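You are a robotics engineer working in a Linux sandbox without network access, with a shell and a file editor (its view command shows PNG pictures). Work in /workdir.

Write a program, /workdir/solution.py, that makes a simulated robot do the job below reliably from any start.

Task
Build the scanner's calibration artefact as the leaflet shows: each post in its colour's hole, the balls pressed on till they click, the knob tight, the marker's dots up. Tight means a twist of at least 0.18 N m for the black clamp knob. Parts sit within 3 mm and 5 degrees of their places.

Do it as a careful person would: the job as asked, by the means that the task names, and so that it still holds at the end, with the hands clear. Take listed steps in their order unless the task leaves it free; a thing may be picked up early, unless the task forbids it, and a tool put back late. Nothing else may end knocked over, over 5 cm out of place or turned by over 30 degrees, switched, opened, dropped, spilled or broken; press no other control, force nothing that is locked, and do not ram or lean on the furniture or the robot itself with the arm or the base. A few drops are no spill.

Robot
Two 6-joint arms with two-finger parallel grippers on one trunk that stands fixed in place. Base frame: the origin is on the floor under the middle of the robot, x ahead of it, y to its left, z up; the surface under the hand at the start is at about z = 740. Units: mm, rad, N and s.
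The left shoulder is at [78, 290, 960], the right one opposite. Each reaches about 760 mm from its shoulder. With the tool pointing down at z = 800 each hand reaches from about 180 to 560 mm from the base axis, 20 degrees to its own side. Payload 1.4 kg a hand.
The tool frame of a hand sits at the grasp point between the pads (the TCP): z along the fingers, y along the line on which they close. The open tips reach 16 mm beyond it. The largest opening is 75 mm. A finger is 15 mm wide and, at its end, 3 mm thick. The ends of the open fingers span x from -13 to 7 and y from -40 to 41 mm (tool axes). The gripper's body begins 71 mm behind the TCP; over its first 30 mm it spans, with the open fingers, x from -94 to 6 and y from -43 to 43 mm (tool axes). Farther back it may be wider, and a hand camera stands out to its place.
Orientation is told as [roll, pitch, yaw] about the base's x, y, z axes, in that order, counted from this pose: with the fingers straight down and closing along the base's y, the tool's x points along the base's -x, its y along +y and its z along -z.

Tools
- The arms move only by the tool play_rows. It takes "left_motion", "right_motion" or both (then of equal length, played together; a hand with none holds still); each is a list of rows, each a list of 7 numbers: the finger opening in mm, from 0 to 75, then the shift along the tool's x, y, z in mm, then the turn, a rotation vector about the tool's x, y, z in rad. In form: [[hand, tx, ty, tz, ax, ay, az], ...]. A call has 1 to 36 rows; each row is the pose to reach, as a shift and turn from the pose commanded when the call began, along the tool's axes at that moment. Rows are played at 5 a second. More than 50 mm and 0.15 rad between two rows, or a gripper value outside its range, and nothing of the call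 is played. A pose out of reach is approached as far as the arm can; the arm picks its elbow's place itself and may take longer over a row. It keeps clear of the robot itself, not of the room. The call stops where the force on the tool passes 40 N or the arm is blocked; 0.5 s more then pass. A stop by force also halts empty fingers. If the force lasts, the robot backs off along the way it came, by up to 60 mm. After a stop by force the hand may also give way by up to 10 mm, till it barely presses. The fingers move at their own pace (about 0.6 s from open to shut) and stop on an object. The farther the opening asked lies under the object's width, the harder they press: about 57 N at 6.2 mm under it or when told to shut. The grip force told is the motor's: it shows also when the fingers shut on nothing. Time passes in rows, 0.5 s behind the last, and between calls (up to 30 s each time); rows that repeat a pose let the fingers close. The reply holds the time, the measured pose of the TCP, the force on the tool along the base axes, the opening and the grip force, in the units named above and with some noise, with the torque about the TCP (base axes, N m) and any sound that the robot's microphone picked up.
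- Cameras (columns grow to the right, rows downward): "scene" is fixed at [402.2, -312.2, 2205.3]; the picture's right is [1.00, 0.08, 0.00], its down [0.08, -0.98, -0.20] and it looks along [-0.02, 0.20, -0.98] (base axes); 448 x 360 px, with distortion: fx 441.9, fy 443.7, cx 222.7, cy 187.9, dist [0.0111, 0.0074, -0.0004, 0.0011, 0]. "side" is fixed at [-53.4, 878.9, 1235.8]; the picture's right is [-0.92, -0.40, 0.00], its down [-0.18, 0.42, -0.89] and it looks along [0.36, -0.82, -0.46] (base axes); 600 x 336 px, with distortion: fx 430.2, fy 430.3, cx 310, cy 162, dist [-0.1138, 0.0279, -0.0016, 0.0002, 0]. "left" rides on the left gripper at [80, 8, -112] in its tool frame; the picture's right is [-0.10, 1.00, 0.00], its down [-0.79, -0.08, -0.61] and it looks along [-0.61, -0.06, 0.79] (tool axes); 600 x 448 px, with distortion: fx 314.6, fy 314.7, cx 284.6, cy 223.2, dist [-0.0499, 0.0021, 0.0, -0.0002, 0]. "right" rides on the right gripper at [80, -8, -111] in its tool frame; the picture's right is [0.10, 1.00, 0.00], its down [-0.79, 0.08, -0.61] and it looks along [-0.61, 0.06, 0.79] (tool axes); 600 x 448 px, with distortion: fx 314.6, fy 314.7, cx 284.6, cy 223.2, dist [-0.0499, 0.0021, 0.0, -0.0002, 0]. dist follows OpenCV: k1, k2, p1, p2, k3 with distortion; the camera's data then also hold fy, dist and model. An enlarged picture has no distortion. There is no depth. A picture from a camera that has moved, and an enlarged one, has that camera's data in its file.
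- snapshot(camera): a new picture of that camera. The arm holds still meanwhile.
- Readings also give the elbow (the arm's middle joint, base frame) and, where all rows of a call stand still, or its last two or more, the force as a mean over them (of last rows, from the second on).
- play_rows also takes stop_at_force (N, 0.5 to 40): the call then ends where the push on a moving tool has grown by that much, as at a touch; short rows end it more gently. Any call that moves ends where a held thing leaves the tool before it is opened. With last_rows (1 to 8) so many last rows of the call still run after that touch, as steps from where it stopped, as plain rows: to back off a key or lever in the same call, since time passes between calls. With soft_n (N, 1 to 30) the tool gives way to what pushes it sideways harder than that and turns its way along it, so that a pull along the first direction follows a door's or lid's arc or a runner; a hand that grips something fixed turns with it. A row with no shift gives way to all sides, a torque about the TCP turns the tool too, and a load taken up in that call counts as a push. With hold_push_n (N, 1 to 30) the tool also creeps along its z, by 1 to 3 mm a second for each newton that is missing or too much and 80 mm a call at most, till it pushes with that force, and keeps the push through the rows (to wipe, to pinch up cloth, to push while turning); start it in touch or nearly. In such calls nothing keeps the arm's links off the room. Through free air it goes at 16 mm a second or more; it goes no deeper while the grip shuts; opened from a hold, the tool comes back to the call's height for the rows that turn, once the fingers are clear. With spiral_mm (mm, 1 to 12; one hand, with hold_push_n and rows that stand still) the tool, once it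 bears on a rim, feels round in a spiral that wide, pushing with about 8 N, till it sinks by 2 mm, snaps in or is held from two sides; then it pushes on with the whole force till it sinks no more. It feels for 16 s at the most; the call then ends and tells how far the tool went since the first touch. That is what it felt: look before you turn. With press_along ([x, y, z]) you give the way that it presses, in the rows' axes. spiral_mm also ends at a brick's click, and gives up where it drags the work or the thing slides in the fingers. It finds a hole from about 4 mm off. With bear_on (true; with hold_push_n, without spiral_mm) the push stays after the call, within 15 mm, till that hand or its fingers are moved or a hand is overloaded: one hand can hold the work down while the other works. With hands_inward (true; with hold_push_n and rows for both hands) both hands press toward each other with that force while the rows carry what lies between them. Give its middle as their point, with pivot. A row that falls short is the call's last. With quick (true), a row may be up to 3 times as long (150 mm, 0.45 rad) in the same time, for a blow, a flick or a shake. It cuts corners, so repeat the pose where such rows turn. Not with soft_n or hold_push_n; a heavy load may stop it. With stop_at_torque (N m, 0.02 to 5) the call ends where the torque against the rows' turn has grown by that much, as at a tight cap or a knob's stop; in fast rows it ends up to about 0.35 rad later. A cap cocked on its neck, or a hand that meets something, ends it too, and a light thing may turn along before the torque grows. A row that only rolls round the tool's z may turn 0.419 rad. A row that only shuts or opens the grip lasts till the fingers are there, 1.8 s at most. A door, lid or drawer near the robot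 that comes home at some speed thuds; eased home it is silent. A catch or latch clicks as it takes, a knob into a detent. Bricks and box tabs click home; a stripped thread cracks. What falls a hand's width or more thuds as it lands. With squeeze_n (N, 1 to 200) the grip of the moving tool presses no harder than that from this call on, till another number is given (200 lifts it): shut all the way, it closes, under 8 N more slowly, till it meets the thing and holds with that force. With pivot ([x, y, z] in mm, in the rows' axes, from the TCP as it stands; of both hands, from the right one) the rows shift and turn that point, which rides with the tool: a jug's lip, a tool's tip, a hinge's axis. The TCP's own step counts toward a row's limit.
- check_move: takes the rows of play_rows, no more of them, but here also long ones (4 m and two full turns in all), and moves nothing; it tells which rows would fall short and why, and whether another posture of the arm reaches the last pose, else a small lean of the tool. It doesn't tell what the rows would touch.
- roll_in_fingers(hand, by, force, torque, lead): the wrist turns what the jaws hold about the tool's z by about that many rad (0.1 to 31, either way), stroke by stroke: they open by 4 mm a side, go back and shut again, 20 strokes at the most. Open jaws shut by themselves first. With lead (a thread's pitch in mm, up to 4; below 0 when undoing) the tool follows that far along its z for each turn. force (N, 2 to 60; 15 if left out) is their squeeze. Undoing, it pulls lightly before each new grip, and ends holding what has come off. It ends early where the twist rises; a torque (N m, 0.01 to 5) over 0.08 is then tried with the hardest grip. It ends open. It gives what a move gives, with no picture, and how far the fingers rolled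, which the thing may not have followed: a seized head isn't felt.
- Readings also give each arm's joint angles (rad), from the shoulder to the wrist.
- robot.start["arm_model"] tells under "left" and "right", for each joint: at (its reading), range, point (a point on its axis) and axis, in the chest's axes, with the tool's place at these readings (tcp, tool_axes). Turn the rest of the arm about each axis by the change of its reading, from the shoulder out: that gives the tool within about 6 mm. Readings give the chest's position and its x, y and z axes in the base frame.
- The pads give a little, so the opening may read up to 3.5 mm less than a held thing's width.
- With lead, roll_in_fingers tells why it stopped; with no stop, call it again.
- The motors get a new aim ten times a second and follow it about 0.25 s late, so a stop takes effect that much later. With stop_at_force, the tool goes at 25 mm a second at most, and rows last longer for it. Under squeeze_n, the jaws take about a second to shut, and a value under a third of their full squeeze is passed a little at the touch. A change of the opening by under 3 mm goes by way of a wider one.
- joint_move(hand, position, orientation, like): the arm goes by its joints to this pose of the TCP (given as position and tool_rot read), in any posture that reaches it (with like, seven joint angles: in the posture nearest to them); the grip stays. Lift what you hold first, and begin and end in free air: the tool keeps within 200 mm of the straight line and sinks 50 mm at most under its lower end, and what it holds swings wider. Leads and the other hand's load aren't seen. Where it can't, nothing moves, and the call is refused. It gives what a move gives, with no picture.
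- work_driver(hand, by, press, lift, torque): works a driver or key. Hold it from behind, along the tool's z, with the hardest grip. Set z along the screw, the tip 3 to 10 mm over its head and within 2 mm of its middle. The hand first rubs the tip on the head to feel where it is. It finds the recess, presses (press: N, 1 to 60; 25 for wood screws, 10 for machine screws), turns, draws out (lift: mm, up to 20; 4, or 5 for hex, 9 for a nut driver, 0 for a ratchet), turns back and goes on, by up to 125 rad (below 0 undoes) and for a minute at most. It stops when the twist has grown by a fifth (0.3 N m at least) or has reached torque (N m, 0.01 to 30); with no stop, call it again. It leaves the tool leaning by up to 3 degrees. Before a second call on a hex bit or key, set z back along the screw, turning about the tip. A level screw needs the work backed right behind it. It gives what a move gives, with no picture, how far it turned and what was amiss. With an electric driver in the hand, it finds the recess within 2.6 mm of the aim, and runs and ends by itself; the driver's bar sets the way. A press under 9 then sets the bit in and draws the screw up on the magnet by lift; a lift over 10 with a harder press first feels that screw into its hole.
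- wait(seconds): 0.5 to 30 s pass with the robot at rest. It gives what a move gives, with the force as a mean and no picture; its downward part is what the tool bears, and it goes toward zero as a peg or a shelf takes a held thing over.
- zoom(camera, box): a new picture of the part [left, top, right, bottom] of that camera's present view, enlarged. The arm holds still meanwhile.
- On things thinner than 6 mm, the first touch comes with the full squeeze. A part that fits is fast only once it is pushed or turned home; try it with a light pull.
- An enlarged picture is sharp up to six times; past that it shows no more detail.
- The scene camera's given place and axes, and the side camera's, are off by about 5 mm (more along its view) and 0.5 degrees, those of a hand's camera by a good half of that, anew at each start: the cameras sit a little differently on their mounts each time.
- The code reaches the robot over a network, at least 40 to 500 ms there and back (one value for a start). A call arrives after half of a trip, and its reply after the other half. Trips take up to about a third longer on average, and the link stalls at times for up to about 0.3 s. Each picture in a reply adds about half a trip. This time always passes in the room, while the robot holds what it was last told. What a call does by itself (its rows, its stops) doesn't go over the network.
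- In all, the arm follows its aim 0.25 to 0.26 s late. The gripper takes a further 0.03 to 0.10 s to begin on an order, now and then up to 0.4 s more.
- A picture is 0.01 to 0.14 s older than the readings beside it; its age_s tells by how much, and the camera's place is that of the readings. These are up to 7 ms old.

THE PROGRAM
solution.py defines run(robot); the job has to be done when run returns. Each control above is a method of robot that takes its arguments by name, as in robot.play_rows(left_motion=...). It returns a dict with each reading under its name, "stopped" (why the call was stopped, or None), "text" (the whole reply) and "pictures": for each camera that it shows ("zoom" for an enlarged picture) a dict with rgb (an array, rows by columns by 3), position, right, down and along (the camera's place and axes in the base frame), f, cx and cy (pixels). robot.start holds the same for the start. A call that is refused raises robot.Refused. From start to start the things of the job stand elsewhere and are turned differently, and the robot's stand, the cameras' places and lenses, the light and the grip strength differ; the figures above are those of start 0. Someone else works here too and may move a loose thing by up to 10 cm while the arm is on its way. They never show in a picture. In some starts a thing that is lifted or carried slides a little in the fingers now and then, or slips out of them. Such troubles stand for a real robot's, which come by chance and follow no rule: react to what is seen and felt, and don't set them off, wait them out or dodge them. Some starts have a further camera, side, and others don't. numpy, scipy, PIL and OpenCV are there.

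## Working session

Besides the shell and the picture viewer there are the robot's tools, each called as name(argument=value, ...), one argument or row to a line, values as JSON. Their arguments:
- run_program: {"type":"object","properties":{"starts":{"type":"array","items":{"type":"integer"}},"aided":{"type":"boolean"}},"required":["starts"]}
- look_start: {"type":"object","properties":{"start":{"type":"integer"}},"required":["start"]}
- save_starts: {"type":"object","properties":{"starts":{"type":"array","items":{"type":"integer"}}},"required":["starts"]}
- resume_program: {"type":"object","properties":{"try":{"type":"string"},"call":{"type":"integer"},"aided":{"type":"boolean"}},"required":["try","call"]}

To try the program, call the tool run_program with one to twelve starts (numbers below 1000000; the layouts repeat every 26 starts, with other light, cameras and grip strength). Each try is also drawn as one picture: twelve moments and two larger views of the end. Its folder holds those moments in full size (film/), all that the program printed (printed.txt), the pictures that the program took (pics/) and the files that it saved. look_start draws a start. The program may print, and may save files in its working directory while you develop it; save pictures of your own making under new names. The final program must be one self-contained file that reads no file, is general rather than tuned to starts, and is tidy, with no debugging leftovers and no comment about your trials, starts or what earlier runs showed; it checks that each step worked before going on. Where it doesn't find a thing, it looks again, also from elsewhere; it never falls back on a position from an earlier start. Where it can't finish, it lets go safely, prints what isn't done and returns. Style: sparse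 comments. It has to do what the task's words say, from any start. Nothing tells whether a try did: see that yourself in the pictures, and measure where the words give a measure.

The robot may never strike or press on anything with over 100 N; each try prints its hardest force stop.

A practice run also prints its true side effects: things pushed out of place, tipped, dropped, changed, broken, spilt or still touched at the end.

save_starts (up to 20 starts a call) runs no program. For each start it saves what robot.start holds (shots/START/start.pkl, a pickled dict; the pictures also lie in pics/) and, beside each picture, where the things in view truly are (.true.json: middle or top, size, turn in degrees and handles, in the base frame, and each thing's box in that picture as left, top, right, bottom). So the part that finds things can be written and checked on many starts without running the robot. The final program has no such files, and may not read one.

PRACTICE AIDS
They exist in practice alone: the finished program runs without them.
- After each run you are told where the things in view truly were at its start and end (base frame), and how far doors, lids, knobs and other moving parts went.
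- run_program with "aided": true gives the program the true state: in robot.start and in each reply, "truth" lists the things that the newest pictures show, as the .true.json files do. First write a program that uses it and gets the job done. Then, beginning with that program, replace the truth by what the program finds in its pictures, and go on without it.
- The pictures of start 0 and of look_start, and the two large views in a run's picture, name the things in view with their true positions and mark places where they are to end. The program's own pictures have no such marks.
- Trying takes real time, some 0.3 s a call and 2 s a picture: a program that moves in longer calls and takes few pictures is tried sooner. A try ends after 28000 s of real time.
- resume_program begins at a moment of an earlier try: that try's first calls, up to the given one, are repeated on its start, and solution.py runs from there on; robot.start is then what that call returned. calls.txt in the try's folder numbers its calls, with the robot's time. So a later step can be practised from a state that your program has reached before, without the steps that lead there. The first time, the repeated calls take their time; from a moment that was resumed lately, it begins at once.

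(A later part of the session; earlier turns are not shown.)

```bash
cd /workdir && wc -l src/*.py && cat lib.txt build.sh
```

```text
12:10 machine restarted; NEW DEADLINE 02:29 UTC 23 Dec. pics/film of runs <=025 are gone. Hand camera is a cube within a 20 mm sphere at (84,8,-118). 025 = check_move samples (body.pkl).
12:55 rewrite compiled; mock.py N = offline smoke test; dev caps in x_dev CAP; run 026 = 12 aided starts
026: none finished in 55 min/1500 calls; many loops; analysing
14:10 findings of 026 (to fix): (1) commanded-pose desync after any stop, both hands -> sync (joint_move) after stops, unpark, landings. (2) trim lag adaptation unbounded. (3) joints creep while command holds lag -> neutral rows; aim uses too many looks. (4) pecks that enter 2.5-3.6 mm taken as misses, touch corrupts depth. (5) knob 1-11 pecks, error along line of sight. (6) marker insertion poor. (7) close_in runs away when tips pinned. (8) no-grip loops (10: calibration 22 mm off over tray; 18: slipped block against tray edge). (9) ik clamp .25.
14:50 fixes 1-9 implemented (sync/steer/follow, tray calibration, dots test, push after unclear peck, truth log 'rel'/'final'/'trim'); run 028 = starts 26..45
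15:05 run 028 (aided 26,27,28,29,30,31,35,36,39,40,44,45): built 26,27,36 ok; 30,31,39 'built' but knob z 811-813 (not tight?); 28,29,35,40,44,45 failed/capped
   159 src/a_geom.py
    44 src/b_arm0.py
    36 src/c_cam.py
   152 src/d_shape.py
    38 src/e1.py
    19 src/e10.py
    30 src/e11.py
    54 src/e12.py
    49 src/e13.py
    16 src/e14.py
    22 src/e15.py
    17 src/e16.py
    12 src/e17.py
    36 src/e18.py
    24 src/e19.py
    25 src/e2.py
    25 src/e20.py
    40 src/e21.py
    26 src/e22.py
    35 src/e3.py
    31 src/e4.py
    25 src/e5.py
    85 src/e6.py
    20 src/e7.py
    21 src/e8.py
    21 src/e9.py
   106 src/e_kit.py
   193 src/f_fit.py
   227 src/g_arm.py
   161 src/h_world.py
   173 src/i_find.py
   202 src/j_plan.py
   719 src/k_job.py
   107 src/x_dev.py
    20 src/z_run.py
  2970 total
a_geom.py c_cam.py d_shape.py e_kit.py f_fit.py g_arm.py h_world.py i_find.py j_plan.py k_job.py x_dev.py
#!/bin/sh
cd /workdir/src; cat "$@" > ../solution.py; cd ..; python3 -m py_compile solution.py
```

```bash
cd /workdir && cat src/a_geom.py src/g_arm.py
```

```text
import collections
import functools
import itertools
import re

import cv2
import numpy as np
from scipy import ndimage, optimize
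from scipy.spatial import ConvexHull
from scipy.spatial.transform import Rotation

HANDS = ("left", "right")
UP = np.array([0.0, 0.0, 1.0])
DOWN = np.diag([-1.0, 1.0, -1.0])


def unit(v):
    v = np.asarray(v, float)
    return v / np.maximum(np.linalg.norm(v, axis=-1, keepdims=True), 1e-12)


def norm(v):
    return float(np.linalg.norm(v))


def wrap(a, period=2 * np.pi):
    return (a + period / 2) % period - period / 2


def turn(v):
    return cv2.Rodrigues(np.asarray(v, float))[0]


def turn_of(R):
    return Rotation.from_matrix(R[:3, :3]).as_rotvec()


def about(axis, a):
    """The rotation by an angle, or by each of several, about the x, y or z axis."""
    R, i, j = np.zeros(np.shape(a) + (3, 3)), (axis + 1) % 3, (axis + 2) % 3
    R[..., axis, axis] = 1
    R[..., i, i] = R[..., j, j] = np.cos(a)
    R[..., j, i], R[..., i, j] = np.sin(a), -np.sin(a)
    return R


rx, ry, rz = (functools.partial(about, axis) for axis in range(3))


def pose(p=(0, 0, 0), R=np.eye(3)):
    T = np.zeros(np.broadcast_shapes(np.shape(p)[:-1], R.shape[:-2]) + (4, 4))
    T[..., :3, :3], T[..., :3, 3], T[..., 3, 3] = R, p, 1
    return T


def inv(T):
    return pose(-T[:3, :3].T @ T[:3, 3], T[:3, :3].T)


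def apply(T, P):
    if T.ndim > 2:
        return P @ T[:, :3, :3].transpose(0, 2, 1) + T[:, None, :3, 3]
    return np.asarray(P, float) @ T[:3, :3].T + T[:3, 3]


def shifted(T, d):
    return pose(T[..., :3, 3] + d, T[..., :3, :3])


def twist(x):
    return pose(x[:3], turn(x[3:6]))


def gap(A, B):
    """Shift and turn from A to B, along A's axes."""
    D = inv(A) @ B
    return np.r_[D[:3, 3], turn_of(D)]


def between(A, B, t):
    return A @ twist(gap(A, B) * t)


def swing(a, b):
    """The least rotation that takes direction a to b."""
    a, b = unit(a), unit(b)
    c = np.cross(a, b)
    if norm(c) < 1e-9:
        return np.eye(3) if a @ b > 0 else turn(np.pi * unit(np.cross(a, [0.6, 0.8, 0.1])))
    return turn(unit(c) * np.arctan2(norm(c), a @ b))


def angle(a, b):
    return float(np.arccos(np.clip(unit(a) @ unit(b), -1, 1)))


def heading(T):
    return float(np.arctan2(T[1, 0], T[0, 0]))


def tool_axes(yaw, lean=0.0, side=0.0):
    """Fingers down, leaning forward by lean about their closing line."""
    return rz(yaw) @ ry(-lean) @ rx(side) @ DOWN


# Arm: yaw, three pitch joints, a sideways joint and a roll.

SIDE = {"left": 1.0, "right": -1.0}
UPPER, FORE, FORE_BEND, WRIST = 264.0, 252.24, 0.2402, 74.0
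WRIST_IN_TOOL = np.array([-44.0, 0.0, -166.3])
Q_LOW = np.array([-2.583, -1.536, 0.36, -1.536, 0.035, -2.059])
Q_HIGH = np.array([3.019, 2.059, 3.054, 1.536, 3.107, 2.059])


def arm_frames(hand, q):
    """Points and axes of the six joints, and the tool's pose."""
    s, q = SIDE[hand], np.transpose(q)
    R = rz(-s * q[0])
    foot = np.broadcast_to([60.0, 300.0 * s, 960.0], R.shape[:-1])
    shoulder = foot + 20 * R[..., 0]
    elbow = shoulder + R @ ry(q[1]) @ [0, 0, UPPER]
    knuckle = elbow + R @ ry(q[1] + q[2] - FORE_BEND) @ [0, 0, FORE]
    R4 = R @ ry(q[1] + q[2] + q[3] - np.pi)
    wrist = knuckle - WRIST * R4[..., 2]
    R5 = R4 @ rx(s * (q[4] - np.pi / 2))
    tool = R5 @ rz(s * q[5]) @ DOWN
    points = np.array([foot, shoulder, elbow, knuckle, wrist, wrist])
    axes = np.array([-s * R[..., 2], R[..., 1], R[..., 1], R[..., 1], s * R4[..., 0], s * R5[..., 2]])
    return points, axes, pose(wrist - tool @ WRIST_IN_TOOL, tool)


def fk(hand, q):
    return arm_frames(hand, q)[2]


def ik(hand, T, offset=0.0, least_bend=0.25):
    """Joint readings for one pose or a stack of poses, and their margin to the joints' ends."""
    s = SIDE[hand]
    R = T[..., :3, :3]
    w = T[..., :3, 3] + R @ WRIST_IN_TOOL - [60.0, 300.0 * s, 960.0]
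    yaw = np.arctan2(w[..., 1], w[..., 0])
    c, n = np.cos(yaw)[..., None], np.sin(yaw)[..., None]
    M = R @ DOWN
    row0, row1 = c * M[..., 0, :] + n * M[..., 1, :], c * M[..., 1, :] - n * M[..., 0, :]
    pitch = np.arctan2(row0[..., 2], M[..., 2, 2])
    side = -np.arcsin(np.clip(row1[..., 2], -1, 1))
    roll = np.arctan2(row1[..., 0], row1[..., 1])
    dr = np.hypot(w[..., 0], w[..., 1]) + WRIST * np.sin(pitch) - 20
    dz = w[..., 2] + WRIST * np.cos(pitch)
    cosine = (dr ** 2 + dz ** 2 - UPPER ** 2 - FORE ** 2) / (2 * UPPER * FORE)
    full = np.arccos(np.clip(cosine, -1, 1))
    bend = np.maximum(full, least_bend)
    q1 = np.arctan2(dr, dz) - np.arctan2(FORE * np.sin(bend), UPPER + FORE * np.cos(bend))
    q2 = bend + FORE_BEND
    q = np.stack([-s * yaw, q1, q2, pitch + np.pi - q1 - q2, s * side + np.pi / 2, s * roll], -1) - offset
    room = np.minimum(q - Q_LOW, Q_HIGH - q)
    bend = np.minimum(full, q[..., 2] - FORE_BEND)
    room[..., 2] = np.minimum((bend - 0.3) / 2 - np.maximum(cosine - 1, 0), room[..., 2])
    return q, room.min(-1)


# Moving an arm whose joints are soft and stick, and whose readings are off by a constant angle each.

STICK = np.radians([0.5, 1.5, 1.1, 0.9, 0.75, 0.85])
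DROOP = np.radians([0.0, -0.27, 0.0, 0.0, 0.0, 0.0])
PLAY = np.radians([0.2, 0.08, 0.0, 0.08, 0.1, 0.08])
SETTLED = np.radians([0.3, 99.0, 0.6, 0.7, 0.6, 0.6])
STIFFNESS = np.array([80e3, 80e3, 80e3, 10e3, 10e3, 10e3])
PARK = np.array([-1.55, -0.25, 2.0, np.pi - 1.75, np.pi / 2, 0.0])


class Trouble(Exception):
    """A step went wrong and has to be taken again."""


class Lost(Trouble):
    """A thing is not where it was last seen."""


def read_pose(reply, hand):
    R = Rotation.from_euler("xyz", reply[hand + "_tool_rot"]).as_matrix() @ DOWN
    return pose(reply[hand + "_position"], R)


class Arm:
    def __init__(self, robot, hand):
        self.robot, self.hand = robot, hand
        self.offset, self.shift, self.mount = np.zeros(6), np.zeros(3), nominal_mount(hand)
        self.clicked, self.adrift, self.barred = False, False, []
        self.take(robot.start)
        self.aim, self.grip, self.slack = self.q.copy(), 75.0, np.zeros(6)
        self.lag = {way: way * STICK for way in (-1, 1)}

    def listen(self, reply):
        self.clicked |= bool(re.search("heard:.*(snap|click)", reply.get("text", "")))

    def take(self, reply):
        self.reply = reply
        self.listen(reply)
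        self.q = ik(self.hand, read_pose(reply, self.hand), least_bend=0)[0]
        self.width = reply[self.hand + "_grip_width"]

    def at(self, q):
        return shifted(fk(self.hand, q + self.offset), self.shift)

    @property
    def T(self):
        return self.at(self.q + self.slack)

    @property
    def parked(self):
        return np.abs(self.q - PARK).max() < 0.15

    def reach(self, T):
        return ik(self.hand, shifted(T, -self.shift), self.offset)

    def solve(self, T):
        """The readings for the nearest pose within reach."""
        return np.clip(self.reach(T)[0], Q_LOW + 0.04, Q_HIGH - 0.04)

    def jacobian(self, point):
        points, axes, _ = arm_frames(self.hand, self.q + self.offset)
        return np.vstack([np.cross(axes, point - self.shift - points).T, axes.T])

    def rows(self, path):
        start = fk(self.hand, self.aim)
        return [[float(self.grip), *map(float, gap(start, fk(self.hand, q)))] for q in path]

    def pace(self, path, step=45.0, spin=0.14):
        """The path with rows put in wherever it would go too fast."""
        paced, last = [], self.aim
        for q in path:
            q = np.clip(q, Q_LOW + 0.02, Q_HIGH - 0.02)
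            for n in range(1, 200):
                part = np.linspace(last, q, n + 1)
                poses = [fk(self.hand, p) for p in part]
                d = np.array([gap(a, b) for a, b in zip(poses, poses[1:])])
                if np.linalg.norm(d[:, :3], axis=1).max() < step and np.linalg.norm(d[:, 3:], axis=1).max() < spin:
                    break
            paced += list(part[1:])
            last = q
        return paced

    def play(self, path, grip=None, **options):
        self.grip = self.grip if grip is None else grip
        path = self.pace(path)
        motor, link = self.q, self.q + self.slack
        for q in path:
            motor = np.clip(motor, q - DROOP - STICK, q - DROOP + STICK)
            link = np.clip(link, motor - PLAY, motor + PLAY)
        self.slack = link - motor
        for i in range(0, len(path), 36):
            part = path[i:i + 36]
            self.take(self.robot.play_rows(**{self.hand + "_motion": self.rows(part)}, **options))
            self.aim = np.array(part[-1])
            if self.reply["stopped"]:
                self.aim, self.adrift = self.q.copy(), True
                return self.reply["stopped"]
            if "out of reach" in self.reply["text"]:
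                note("SHORT", np.degrees(self.q), body_room(self.hand, np.array(part), round(self.grip)).min())  # dev
                self.barred.append(self.at(path[-1]))
                self.regain()
                raise Trouble("the arm fell short")

    def regain(self):
        """After a row that fell short the commanded pose is unknown: rise, then go by the joints."""
        rise = self.T[:3, :3].T @ [15, 0, 45]
        rows = [[float(self.grip), *(rise * k).tolist(), 0, 0, 0] for k in (0.3, 0.6, 1, 1)]
        self.take(self.robot.play_rows(**{self.hand + "_motion": rows}))
        self.sync()

    def sync(self):
        """Rows count from the commanded pose; a move by the joints to where the arm is makes that pose known again."""
        q = np.clip(self.q + DROOP, Q_LOW + 0.03, Q_HIGH - 0.03)
        T = fk(self.hand, q)
        rot = Rotation.from_matrix(T[:3, :3] @ DOWN).as_euler("xyz")
        before = self.q  # dev
        try:
            self.take(self.robot.joint_move(hand=self.hand, position=T[:3, 3].tolist(), orientation=rot.tolist(),
                                            like=np.insert(q, 2, 0.0).tolist()))
            self.aim, self.adrift = q, False
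        except self.robot.Refused as error:
            note("SYNC REFUSED", str(error)[:150])  # dev
            self.adrift = True
        if np.abs(before - self.q).max() > 0.01: note("SYNC MOVED", np.degrees(self.q - before))  # dev

    def steer(self, path, **options):
        if self.adrift:
            self.sync()
        return self.play([q + DROOP for q in path], **options)

    def line(self, A, B, step):
        d = gap(A, B)
        n = max(1, int(np.ceil(max(norm(d[:3]), 300 * norm(d[3:])) / step)))
        return [self.solve(between(A, B, (i + 1) / n)) for i in range(n)]

    def follow(self, path, **options):
        """Lead the sticking joints along a path, and leave them unloaded at its end, lest they creep on."""
        commands, at, lag = [], self.q.copy(), 0.0
        for q in path:
            moves = np.abs(q - at) > 0.2 * STICK
            lag = np.where(moves, np.where(q > at, self.lag[1], self.lag[-1]), lag)
            at = np.where(moves, q, at)
            commands.append(at + lag)
        return self.steer([self.q + 0.8 * (commands[0] - path[0])] + commands + [commands[-1]] * 2 + [at], **options)

    def glide(self, T, step=8.0):
        return self.follow([q - self.slack for q in self.line(self.T, T, step)])

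    def trim(self, dq):
        """Move single joints a little: each backs off, then comes at its goal from one side; q1 from above."""
        way = np.sign(dq)
        way[1] = abs(way[1])
        goal = self.q + self.slack + dq + np.where(way, way * PLAY, -self.slack)
        last = goal + (way > 0) * self.lag[1] + (way < 0) * self.lag[-1]
        self.steer([last - k * way * STICK for k in (3, 3, 2, 1, 0, 0, 0)] + [goal])
        keep('trim', hand=self.hand, way=way, err=self.q - goal, lag=last - goal, call=DEV['robot'].n)  # dev
        for side, lag in self.lag.items():
            lag += 0.2 * (way == side) * np.clip(goal - self.q, -0.5 * STICK, 0.5 * STICK)
            lag[:] = side * np.clip(side * lag, 0.5 * STICK, 1.5 * STICK)

    def push(self, point, force, shake=1.0, roll=0.8):
        """Press straight down on point; the wrist shakes so that friction takes no side force."""
        q = self.q - force / 0.88 * self.jacobian(point)[2] / STIFFNESS
        wrist = shake * STICK * [0, 0, 0, 1, 1, roll]
        beats = [q + k * wrist * [1, 1, 1, a, b, b] for k in (1.7, 1.4, 1.1) for a, b in ((1, 1), (-1, 1), (-1, -1), (1, -1))]
        return self.steer([(self.q + q) / 2, q] + (beats if shake else []) + [q, q])

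    def relax(self):
        return self.play([self.q + DROOP] * 2)

    def squeeze(self, grip, **options):
        return self.play([self.aim], grip, **options)

    def settle(self, q):
        """Bring each joint but q1 near its angle."""
        for _ in range(4):
            dq = q - self.q - self.slack
            dq *= np.abs(dq) > SETTLED
            if not dq.any():
                break
            self.trim(dq)

    def correction(self, point, goal, yaw=None, sink=True):
        """Turns of the wrist, and with sink of q1, that take a point of the tool to goal and its yaw to yaw's."""
        p = apply(self.T, point)
        J = self.jacobian(p)
        rows = [0, 1] + [2] * sink + [5] * (yaw is not None)
        joints = [3, 4] + [1] * sink + [5] * (yaw is not None)
        error = np.r_[goal - p, 0, 0, 0 if yaw is None else turn_of(yaw @ inv(self.T))[2]]
        dq = np.zeros(6)
        dq[joints] = np.linalg.solve(J[np.ix_(rows, joints)], error[rows])
        return dq, np.abs(dq) * np.r_[np.linalg.norm(J[:3, :5], axis=0), 60]

    def nudge(self, point, goal, yaw=None, sink=True, within=0.4):
        """Trim the wrist till its share of the correction is small. Tells whether anything had to move."""
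        for n in range(9):
            dq, size = self.correction(point, goal, yaw, sink)
            dq *= (size > within * (1 + n / 8)) & (np.arange(6) > 2)
            if not dq.any():
                break
            self.trim(dq)
        return n > 0

    def dip(self, point, depth):
        """Lower a point of the tool by depth with q1 alone, or raise it."""
        way = int(np.sign(depth) or 1)
        dq = depth / abs(self.jacobian(apply(self.T, point))[2, 1])
        steps = [0.8 * way * STICK[1], *(self.lag[way][1] + dq * np.array([0.25, 0.5, 0.75, 1, 1, 1])), dq]
        return self.steer([self.q + np.eye(6)[1] * step for step in steps])

    def close_in(self, T, turned, rise=0.0):
        """Line the open fingers up at rise over T, to its yaw if turned, and lower them. Tells how far off they stay."""
        over = shifted(T, rise * UP)
        for n in range(5):
            dq, size = self.correction((0, 0, 0), over[:3, 3], T if turned else None, sink=False)
            if n < 3 and (abs(self.at(self.q + self.slack + dq)[2, 3] - over[2, 3]) > 2.5 + 0.3 * rise or size.max() > 8):
                self.glide(over)
            elif size.max() > 1.6 + 0.3 * n:
                self.follow([self.q + k * dq * (size > 1.2) for k in (0.5, 1)])
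            else:
                break
        for _ in range(2):
            if abs(T[2, 3] - self.T[2, 3]) > 2.5:
                self.glide(shifted(self.T, (T[2, 3] - self.T[2, 3]) * UP), 4)
        return norm(self.T[:3, 3] - T[:3, 3])
```

```bash
cd /workdir && sed -n 1,380p src/k_job.py
```

```text
class Step:
    """A part's place on the base, the height over it at which the part first engages, and the pushes that seat it."""

    def __init__(self, kind, place, entry, forces, mate=None):
        self.kind, self.T, self.entry, self.forces = kind, pose(place), entry, forces
        self.mate = np.array([*(mate or place[:2]), place[2]])

    def goal(self, B, T):
        """The pose in its place on a base at B that is nearest to a part's pose T."""
        S = B @ self.T
        if is_round(self.kind):
            return pose(S[:3, 3], swing(T[:3, 2], S[:3, 2]) @ T[:3, :3])
        return max(S @ symmetries(self.kind), key=lambda C: C[:3, 0] @ T[:3, 0])

    def engaged(self, goal, T):
        d = gap(goal, T)
        return norm(d[:2]) < 6 and d[2] < self.entry - 3.5 and norm(d[3:]) < 0.25

    def holds(self, goal, T, camera):
        """Whether a part seen at T sits at its goal; a camera judges distance less well than direction."""
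        middle = SHAPES[self.kind].middle
        d, sight = apply(T, middle) - apply(goal, middle), unit(apply(T, middle) - camera[:3, 3])
        across, along, tilt = TOLERANCES[family(self.kind)]
        return norm(np.cross(d, sight)) < across and abs(d @ sight) < along and norm(gap(goal, T)[3:]) < tilt


STEPS = ([Step(colour + " block", (62, 40, i * THICK), STUD_TOP - i * THICK, [5], STUD) for i, colour in enumerate(BLOCKS)] +
         [Step("knob", (*STUD, 3 * THICK), STUD_TOP - 3 * THICK, [4]), Step("marker", (*FRAME, 0), 7, [6])] +
         [Step(colour + " post", (*at, -SPIGOT), SPIGOT, [6, 14]) for colour, at in HOLES] +
         [Step("ball", (*at, POSTS[colour] - SPIGOT - TIP), TIP, [6, 10, 14, 17]) for colour, at in HOLES])
TOLERANCES = {"block": (2.2, 4.5, 0.06), "marker": (2.6, 4.5, 0.07), "knob": (2.6, 8, 9), "post": (2.4, 8, 0.13), "ball": (5, 9, 9)}
ENOUGH = {"block": 0.44, "marker": 0.35, "knob": 0.25, "post": 0.35, "ball": 0.35}
TIGHT = 0.35
AIM = {"block": 0.5, "marker": 0.45, "knob": 0.4, "post": 0.6, "ball": 0.8}
# Pictures misjudge most along their line of sight, so further tries go mainly forward and back.
MISSES = [(0, 0), (0, 0), (1.2, 0), (-1.2, 0), (0, 1), (0, -1), (2.4, 0), (-2.4, 0), (1.2, 1), (-1.2, -1), (1.2, -1), (-1.2, 1)]


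def longest(flags):
    """The indices of the longest run of true flags."""
    labels, count = ndimage.label(np.asarray(flags, bool))
    return max((np.flatnonzero(labels == k + 1) for k in range(count)), key=len, default=np.zeros(0, int))


def outward(arm, point):
    return np.arctan2(point[1] - 300 * SIDE[arm.hand], point[0] - 60)


def squared(kind, H):
    """A part's pose in the tool's axes once the pads have centred it and set it straight."""
    middle, R = SHAPES[kind].middle, H[:3, :3]
    if not is_round(kind):
        side = R[:, np.abs(R[1]).argmax()]
        R = swing(side, side * [0, 1, 0]) @ R
    elif kind != "ball":
        R = swing(R[:, 2], R[:, 2] * [1, 0, 1]) @ R
    return pose(apply(H, middle) * [1, 0, 1] - R @ middle, R)


class Job:
    def __init__(self, robot):
        self.robot = robot
        self.arms = [Arm(robot, hand) for hand in HANDS]
        self.eyes = {arm: Eye(robot, arm) for arm in self.arms}
        self.base, self.fixed, self.loose, self.built, self.ghosts = None, [], [], [], []
        self.held, self.holder, self.H, self.source, self.placed = None, None, None, None, None
        self.plain, self.depth = 0.0, collections.defaultdict(float)

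    def assembly(self, steps=None):
        """The base with what is built on it, or with the parts of these steps."""
        thing = Thing("base", self.base.T)
        thing.shape = Shape(thing.shape.solids + [solid.moved(step.T[:3, 3]) for step in steps or self.built
                                                  for solid in SHAPES[step.kind].solids])
        return thing

    def things(self, but=None, steps=None):
        return self.fixed + [self.assembly(steps)] + [t for t in self.loose if t is not but and t is not self.held]

    # Survey and calibration

    def overview(self):
        """A sharp picture of the table from the scene camera."""
        whole = View(self.robot.snapshot(camera="scene")["pictures"]["scene"])
        table = np.array(list(itertools.product(np.arange(150, 750, 15), np.arange(-660, 650, 15), [750])))
        uv = whole.pixel(apply(inv(whole.T), table))
        uv = uv[whole.inside(uv)]
        size = whole.size * whole.f[0] / (whole.T[2, 3] - TABLE_Z)
        counts = np.ceil((np.ptp(uv, axis=0) - 4) / (size - 4)).astype(int)
        tiles = []
        for corner in itertools.product(*map(np.linspace, uv.min(0), uv.max(0) - size, counts)):
            if ((uv >= np.add(corner, 2)) & (uv <= corner + size - 2)).all(1).any():
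                corners = [int(v) for v in (*corner, *(corner + size + 1))]
                tiles.append(View(self.robot.zoom(camera="scene", box=corners)["pictures"]["zoom"]))
        return Picture(stitch(whole, tiles), colour_cast(whole.rgb))

    def survey(self):
        picture = self.overview()
        self.fixed, self.loose = [], [t for t in (self.held, self.placed) if t]
        for kind in ("leaflet", "beige tray", "blue tray"):
            self.fixed.append(find(picture, kind, 1, self.fixed)[0][1])
        self.base = find(picture, "base", 1, self.fixed)[0][1]
        wanted = collections.Counter(step.kind for step in STEPS if step not in self.built)
        for kind, count in (wanted - collections.Counter(t.kind for t in self.loose)).items():
            self.loose += [thing for score, thing in self.likeliest(picture, kind, count) if score > (0.16 if kind == "blue post" else 0.27)]

    def search(self, kind):
        """Look for a part with every camera that can see the table, and take the likeliest find."""
        self.park()
        found = self.likeliest(self.overview(), kind, 1)
        for arm, yaw, (far, lean) in itertools.product(self.arms, (0.5, -0.45), ((240, 0.0), (390, 0.35))):
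            yaw *= SIDE[arm.hand]
            self.travel(arm, pose([60, 300 * SIDE[arm.hand], 1010] + rz(yaw) @ [far, 0, 0], tool_axes(yaw, lean)), land=False)
            hand = Thing(kind, arm.T)
            hand.shape = hand_shape(round(arm.width))
            found += self.likeliest(self.eyes[arm].picture(), kind, 1, [hand])
            if any(score > 0.45 for score, _ in found):
                break
        self.loose.append(max(found, key=lambda f: f[0])[1])

    def likeliest(self, picture, kind, count, hiding=()):
        """Parts of a kind in a picture, with their scores; those that a hand has looked for in vain score less."""
        rests = RESTS[family(kind)][:1 if kind == "ball" else None]
        found = []
        for score, thing in find(picture, kind, count, [*self.things(), *hiding], rests):
            misses = sum(t.kind == kind and norm(t.middle - thing.middle) < 14 for t in self.ghosts)
            found.append((score * 0.6 ** misses, thing))
        found.sort(key=lambda f: -f[0])
        note("found", kind, [(round(s, 2), t.middle.round().tolist(), round(t.T[2, 2])) for s, t in found[:count + 1]])  # dev
        return found[:count]

    def calibrate(self, arm):
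        eye, base, seen = self.eyes[arm], self.assembly(), 0
        tray = max(self.fixed[1:], key=lambda t: SIDE[arm.hand] * t.middle[1])
        for thing, yaw, lean in ((base, 0, 0.15), (base, 0.9, 0.35), (base, -0.9, 0.35), (tray, -0.6, 0.1), (tray, 0.6, 0.25)):
            middle = thing.T[:3, 3]
            self.travel(arm, pose(middle, tool_axes(outward(arm, middle) + yaw, lean)) @ pose([45, 0, -150]), land=False)
            picture = eye.picture()
            fit = wide_fit(picture, thing.shape, inv(picture.T) @ thing.T, eye.hiding(self.loose), 45,
                           np.radians([-8, -4, 0, 4, 8]), (0.94, 1, 1.06))
            note("calibrate", arm.hand, thing.kind, fit.support, fit.count, gap(thing.T, eye.T @ fit.T) * [1, 1, 1, 57, 57, 57])  # dev
            if fit.support > 0.5 and fit.count > 70:
                eye.learn(fit.T, thing.T, [0.7] * 3 + [0.003] * 3 if thing is base else [1.5] * 3 + [0.01] * 3)
                seen += thing is base
        note("offsets", np.degrees(arm.offset), arm.shift)  # dev
        return seen > 1

    # Moving

    def travel(self, arm, T, land=True):
        """Go to a pose, rising over whatever is in the way. The other arm parks first."""
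        self.park(but=arm)
        if arm.parked:
            arm.sync()
            self.move(arm, arm.at(np.r_[min(arm.solve(T)[0], 0), PARK[1:]]), False)
        self.move(arm, T, land)

    def park(self, but=None):
        for arm in self.arms:
            if arm is not but and not arm.parked:
                self.move(arm, arm.at(np.r_[min(arm.q[0], 0), PARK[1:]]), False)
                self.move(arm, arm.at(PARK), False)

    def move(self, arm, T, land):
        relief, goal, width = Relief(self.things()), arm.solve(T), round(max(arm.grip, arm.width))
        points, room = hand_points(width)
        if self.held and self.holder is arm:
            load = apply(self.H, self.held.shape.skin)
            points, room = np.vstack([points, load]), np.r_[room, np.zeros(len(load))]
        count = 2 + int(np.abs((goal - arm.q) * [550, 450, 300, 250, 250, 250]).max() / 36)
        poses = arm.at(np.linspace(arm.q, goal, count))
        rise = (22 + room - relief.clearance(apply(poses, points), 3)).max(1).clip(0)
        over = shifted(poses, ndimage.maximum_filter1d(rise, 5)[:, None] * UP)
        path = arm.line(poses[0], over[0], 25)
        for S in over:
            away = arm.solve(shifted(S, np.arange(0, 121, 10)[:, None] * (rz(outward(arm, S[:3, 3])) @ [1, 0, 0.7])))
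            path.append(away[np.argmax(body_room(arm.hand, away, width) > 6)])
        stopped = arm.steer(path + path[-1:] * 2)
        if not stopped and (np.abs(arm.aim - DROOP - arm.q) > 1.6 * STICK).any():
            note("ADRIFT", np.degrees(arm.aim - DROOP - arm.q))  # dev
            arm.sync()
        if land and not stopped and norm(arm.T[:3, 3] - T[:3, 3]) > 9:
            stopped = arm.glide(T, 14)
        if stopped:
            raise Trouble(stopped)

    # Looking

    def near(self, part):
        return [t for t in self.things(part) if norm(t.middle - part.middle) < t.shape.reach + 160]

    def views(self, arm, part, R):
        """Take the hand to poses from which it sees a part: first with its axes about R, then from other sides."""
        relief, count, lean = Relief(self.things()), 0, lean_of(R)
        leans = np.clip(lean, -0.2, 0.45) + np.array([0, 0.15, 0.3, -0.2, 0.45, 0.6])
        for yaw in (0, 0.9, -0.9, 0.5, -0.5, 1.5, -1.5, 0.25, -0.25):
            poses = pose(part.middle + 15 * UP, rz(yaw) @ R @ ry(lean - leans)) @ pose([15, 0, -50])
            able = np.isfinite(stance_cost(arm, relief, poses, round(arm.grip), care=0.5))
            if count < 3 and (able.any() or not yaw):
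                self.travel(arm, poses[able.argmax() if able.any() else np.abs(leans - lean).argmin()], land=False)
                count += 1
                yield count

    def sight(self, arm, part, search, tilt=0.02, may_lean=False):
        """A fit of a part to a new picture."""
        eye = self.eyes[arm]
        picture = eye.picture(part.middle, 2 * (part.shape.reach + search) + 12)
        others, middle = eye.hiding(self.near(part)), pose(part.middle)

        def attempt(T, tilt):
            for reach in (search, 0):
                sigma = doubt(T, search / 2, min(search / 4, 5), tilt, 0.1)
                fit = Fit([picture], part.shape, inv(eye.T) @ T, sigma, others, reach)
                T = eye.T @ fit.T
            return fit

        fit = attempt(part.T, tilt)
        if may_lean and fit.support < ENOUGH[family(part.kind)] + 0.15:
            starts = [middle @ pose(R=turn(v)) @ inv(middle) @ part.T for v in 0.14 * np.vstack([np.eye(3), -np.eye(3)])]
            leaning = max((attempt(T, 0.1) for T in starts), key=lambda f: f.support)
            fit = leaning if leaning.support > fit.support + 0.1 * (tilt < 0.05) else fit
        T = eye.T @ fit.T  # dev
        note("sight", part.kind, fit.support, T[:3, 3] - part.T[:3, 3], np.degrees(turn_of(T @ inv(part.T))))  # dev
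        return fit

    def spot(self, arm, part, R):
        """Measure a loose part from above it. Tells whether it lies as was thought."""
        eye, before, middle = self.eyes[arm], part.T, pose(part.shape.middle)
        steady = part.kind == "ball" or is_round(part.kind) and before[2, 2] > 0.99
        for _ in self.views(arm, part, R):
            fit = self.sight(arm, part, 22, 0.012 if steady else 0.1, part.kind != "ball")
            if fit.support > ENOUGH[family(part.kind)]:
                break
        else:
            self.ghosts.append(Thing(part.kind, before))
            raise Lost(f"the {part.kind} is not where it was")
        if norm((eye.T @ fit.T @ middle - before @ middle)[:3, 3]) < 16:
            eye.learn(fit.T @ middle, before @ middle, [3, 3, 2, 9, 9, 9])
        part.T = eye.T @ fit.T
        if part.kind == "ball" and not part.inspected:
            self.find_collar(arm, part)
        if part.kind == "marker" and dots_amiss(fit):
            part.T = part.T @ middle @ pose(R=OVER) @ inv(middle)
        part.inspected = True
        d = gap(before @ middle, part.T @ middle)
        return norm(d[:3]) < 8 and norm(d[3:5 if is_round(part.kind) else 6]) < 0.08

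    def find_collar(self, arm, part):
        """Look at a ball from several sides. It stands on its collar unless that shows elsewhere."""
        votes = np.zeros(len(WAYS))
        for _ in self.views(arm, part, tool_axes(outward(arm, part.middle), 0.35)):
            fit = self.sight(arm, part, 8, 0.012)
            ways = WAYS @ self.eyes[arm].T[:3, :3]
            if fit.support > ENOUGH["ball"]:
                votes += edge_votes(fit, ways) + colour_votes(fit, ways)
            note("collar", votes.max(), WAYS[votes.argmax()], [t for t in tru("ball") if norm(t[0] - part.middle) < 30])  # dev
        part.T = pointed(part.T, WAYS[votes.argmax()] if votes.max() > 22 else -UP)

    def check_hold(self):
        if self.held and abs(self.holder.width - part_width(self.held.kind)) > 5:
            kind, self.held = self.held.kind, None
            raise Lost(f"the {kind} has slipped out")

    def sight_held(self, slack, picture=None, seated=False, spin=0.0):
        """Measure the held part's pose in the fingers; slack is how far it may have slid, spin how far turned."""
        self.check_hold()
        arm, part, eye = self.holder, self.held, self.eyes[self.holder]
        picture = picture or eye.picture(apply(arm.T @ self.H, part.shape.middle), 2 * part.shape.reach + 30)
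        R, others = np.kron(np.eye(2), self.H[:3, :3]), eye.hiding([self.assembly()] * seated)
        # The fit misjudges the part's distance by depth, which is learnt from touches.
        error = -self.depth[family(part.kind)] * unit(apply(self.H, part.shape.middle) - arm.mount[:3, 3])

        def attempt(H, slack):
            sigma = np.r_[slack, 0.5, slack, np.maximum([slack / 200, slack / 40, slack / 200], spin)]
            return Fit([picture], part.shape, inv(arm.mount) @ H, R.T @ np.diag(sigma ** 2) @ R, others, slack)

        fit, needed = attempt(shifted(self.H, error), slack), ENOUGH[family(part.kind)]
        if not seated and fit.support < max(0.8 * self.plain, needed):
            wide = max((attempt(arm.mount @ attempt(pose(R=ry(a)) @ self.H, 10).T, 3) for a in np.radians(np.arange(-30, 31, 10))),
                       key=lambda f: f.support)
            fit = wide if wide.support > max(1.2 * fit.support, 0.9 * needed) else fit
        H = shifted(arm.mount @ fit.T, -error)
        note("held", fit.support, gap(self.H, H) * [1, 1, 1, 57, 57, 57])  # dev
        self.H, part.T = H, arm.T @ H
        self.plain = self.plain if seated else fit.support

    def sight_base(self, arm, at, others, pictures=()):
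        """The base's pose as this hand sees it, measured around a point of it. The arm's calibration may change."""
        eye, base = self.eyes[arm], self.assembly()
        pictures, others = [eye.picture(), *pictures], eye.hiding(others)
        base.shape.middle = at
        fit = Fit(pictures, base.shape, inv(eye.T) @ base.T, [3] * 3 + [0.012] * 3, others, 8)
        if fit.support < 0.45:
            wide = wide_fit(pictures[0], base.shape, inv(eye.T) @ base.T, others, 45, np.radians([-8, -4, 0, 4, 8]), [1])
            wide = Fit(pictures, base.shape, wide.T, [3] * 3 + [0.012] * 3, others)
            fit = wide if wide.support > fit.support + 0.03 else fit
        B = eye.T @ fit.T
        note("base", fit.support, gap(base.T, B) * [1, 1, 1, 57, 57, 57])  # dev
        if fit.support < 0.32:
            raise Lost("the base is not where it was")
        if norm(apply(B, at) - apply(base.T, at)) > 12 or abs(wrap(heading(B) - heading(base.T))) > 0.06:
            self.base.T = pose([*B[:2, 3], base.T[2, 3]], rz(heading(B)))
        else:
            eye.learn(fit.T, base.T, [1.0] * 3 + [0.004] * 3)
        return eye.T @ fit.T

    def sight_placed(self, arm, step, part, tilt):
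        """A part that stands free at its place: whether it is seen, its pose, and its goal."""
        fit = self.sight(arm, part, 5, tilt)
        B = self.sight_base(arm, step.mate, [part])
        T = self.eyes[arm].T @ fit.T
        note("PLACED", fit.support, gap(step.goal(B, T), T) * [1, 1, 1, 57, 57, 57])  # dev
        return fit.support > 0.7 * ENOUGH[family(part.kind)], T, step.goal(B, T)

    # Choosing

    def plan(self, step, parts, enough, **options):
        """The cheapest first move for any of these parts, with less to spare only where nothing else goes."""
        for care, rests in itertools.product((1.0, 0.5, 0.0, -0.6), (False, True)):
            moves = []
            for part in parts:
                relief = Relief(self.things(part))
                spots = free_spots(part.kind, self.things(), relief) if rests else []
                moves.append(plan(self.arms, relief, part, self.base.T @ step.T, spots, enough, care, **options))
            move = min(moves, key=lambda m: m.cost)
            if move.cost < (np.inf if rests else enough):
                break
        note("plan", step.kind, care, move.cost, move.arm and move.arm.hand, move.target is None, move.arm and (move.part.middle.round(), round(57 * lean_of(move.part.T @ move.grip))))  # dev
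        return move if move.arm else None

    def make_way(self, step):
        """A move that takes a later part out from where this step's part would shut it in, if there is one."""
        for part in self.loose:
            last = max((s for s in STEPS if s.kind == part.kind), key=STEPS.index)
            if last is not step and not part.set_aside and norm(part.middle - self.base.T[:3, 3]) < 300:
                now, then = (Rest(self.arms, Relief(self.things(part, steps)), part.kind, part.T, 1.0).cost.min()
                             for steps in (self.built, self.built + [step]))
                if then > now + 5:
                    later = Relief(self.things(part, STEPS[:STEPS.index(last)]))
                    move = self.plan(last, [part], 10, direct=False, later=later)
                    if move:
                        return move
        return None

    def choose(self, step, enough):
        """The next move; where there is none, the parts get a closer look, and a lying ball is just carried clear."""
        if not any(part.kind == step.kind for part in self.loose):
            self.search(step.kind)
        parts = [part for part in self.loose if part.kind == step.kind]
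        move = self.make_way(step) or self.plan(step, parts, enough)
        for part in parts:
            if not move and not part.inspected:
                arm = self.arms[int(part.middle[1] < 0)]
                self.spot(arm, part, tool_axes(outward(arm, part.middle), 0.3))
                move = self.plan(step, [part], enough)
            if not move and part.kind == "ball":
                part.T = pointed(part.T, -UP)
                move = self.plan(step, [part], enough, direct=False)
        if not move:
            raise Lost(f"no grip takes the {step.kind} to its place")
        return move

    def stance(self, poses, lean=0.25, care=0.3):
        """The best of these poses for the part as it is held, or None."""
        kind = self.held.kind
        poses = (np.reshape(poses, (-1, 1, 4, 4)) @ symmetries(kind)).reshape(-1, 4, 4)
        cost = stance_cost(self.holder, Relief(self.things()), poses @ inv(self.H), opening(kind, care), lean, care)
        return poses[cost.argmin()] if np.isfinite(cost).any() else None

    # Handling

    def fetch(self, step, enough):
        """Shut a hand on the part that is to move next."""
        for _ in range(6):
            move = self.choose(step, enough)
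            move.arm.grip = move.width
            if self.spot(move.arm, move.part, (move.part.T @ move.grip)[:3, :3]):
                break
        arm, part, T = move.arm, move.part, move.part.T @ move.grip
```

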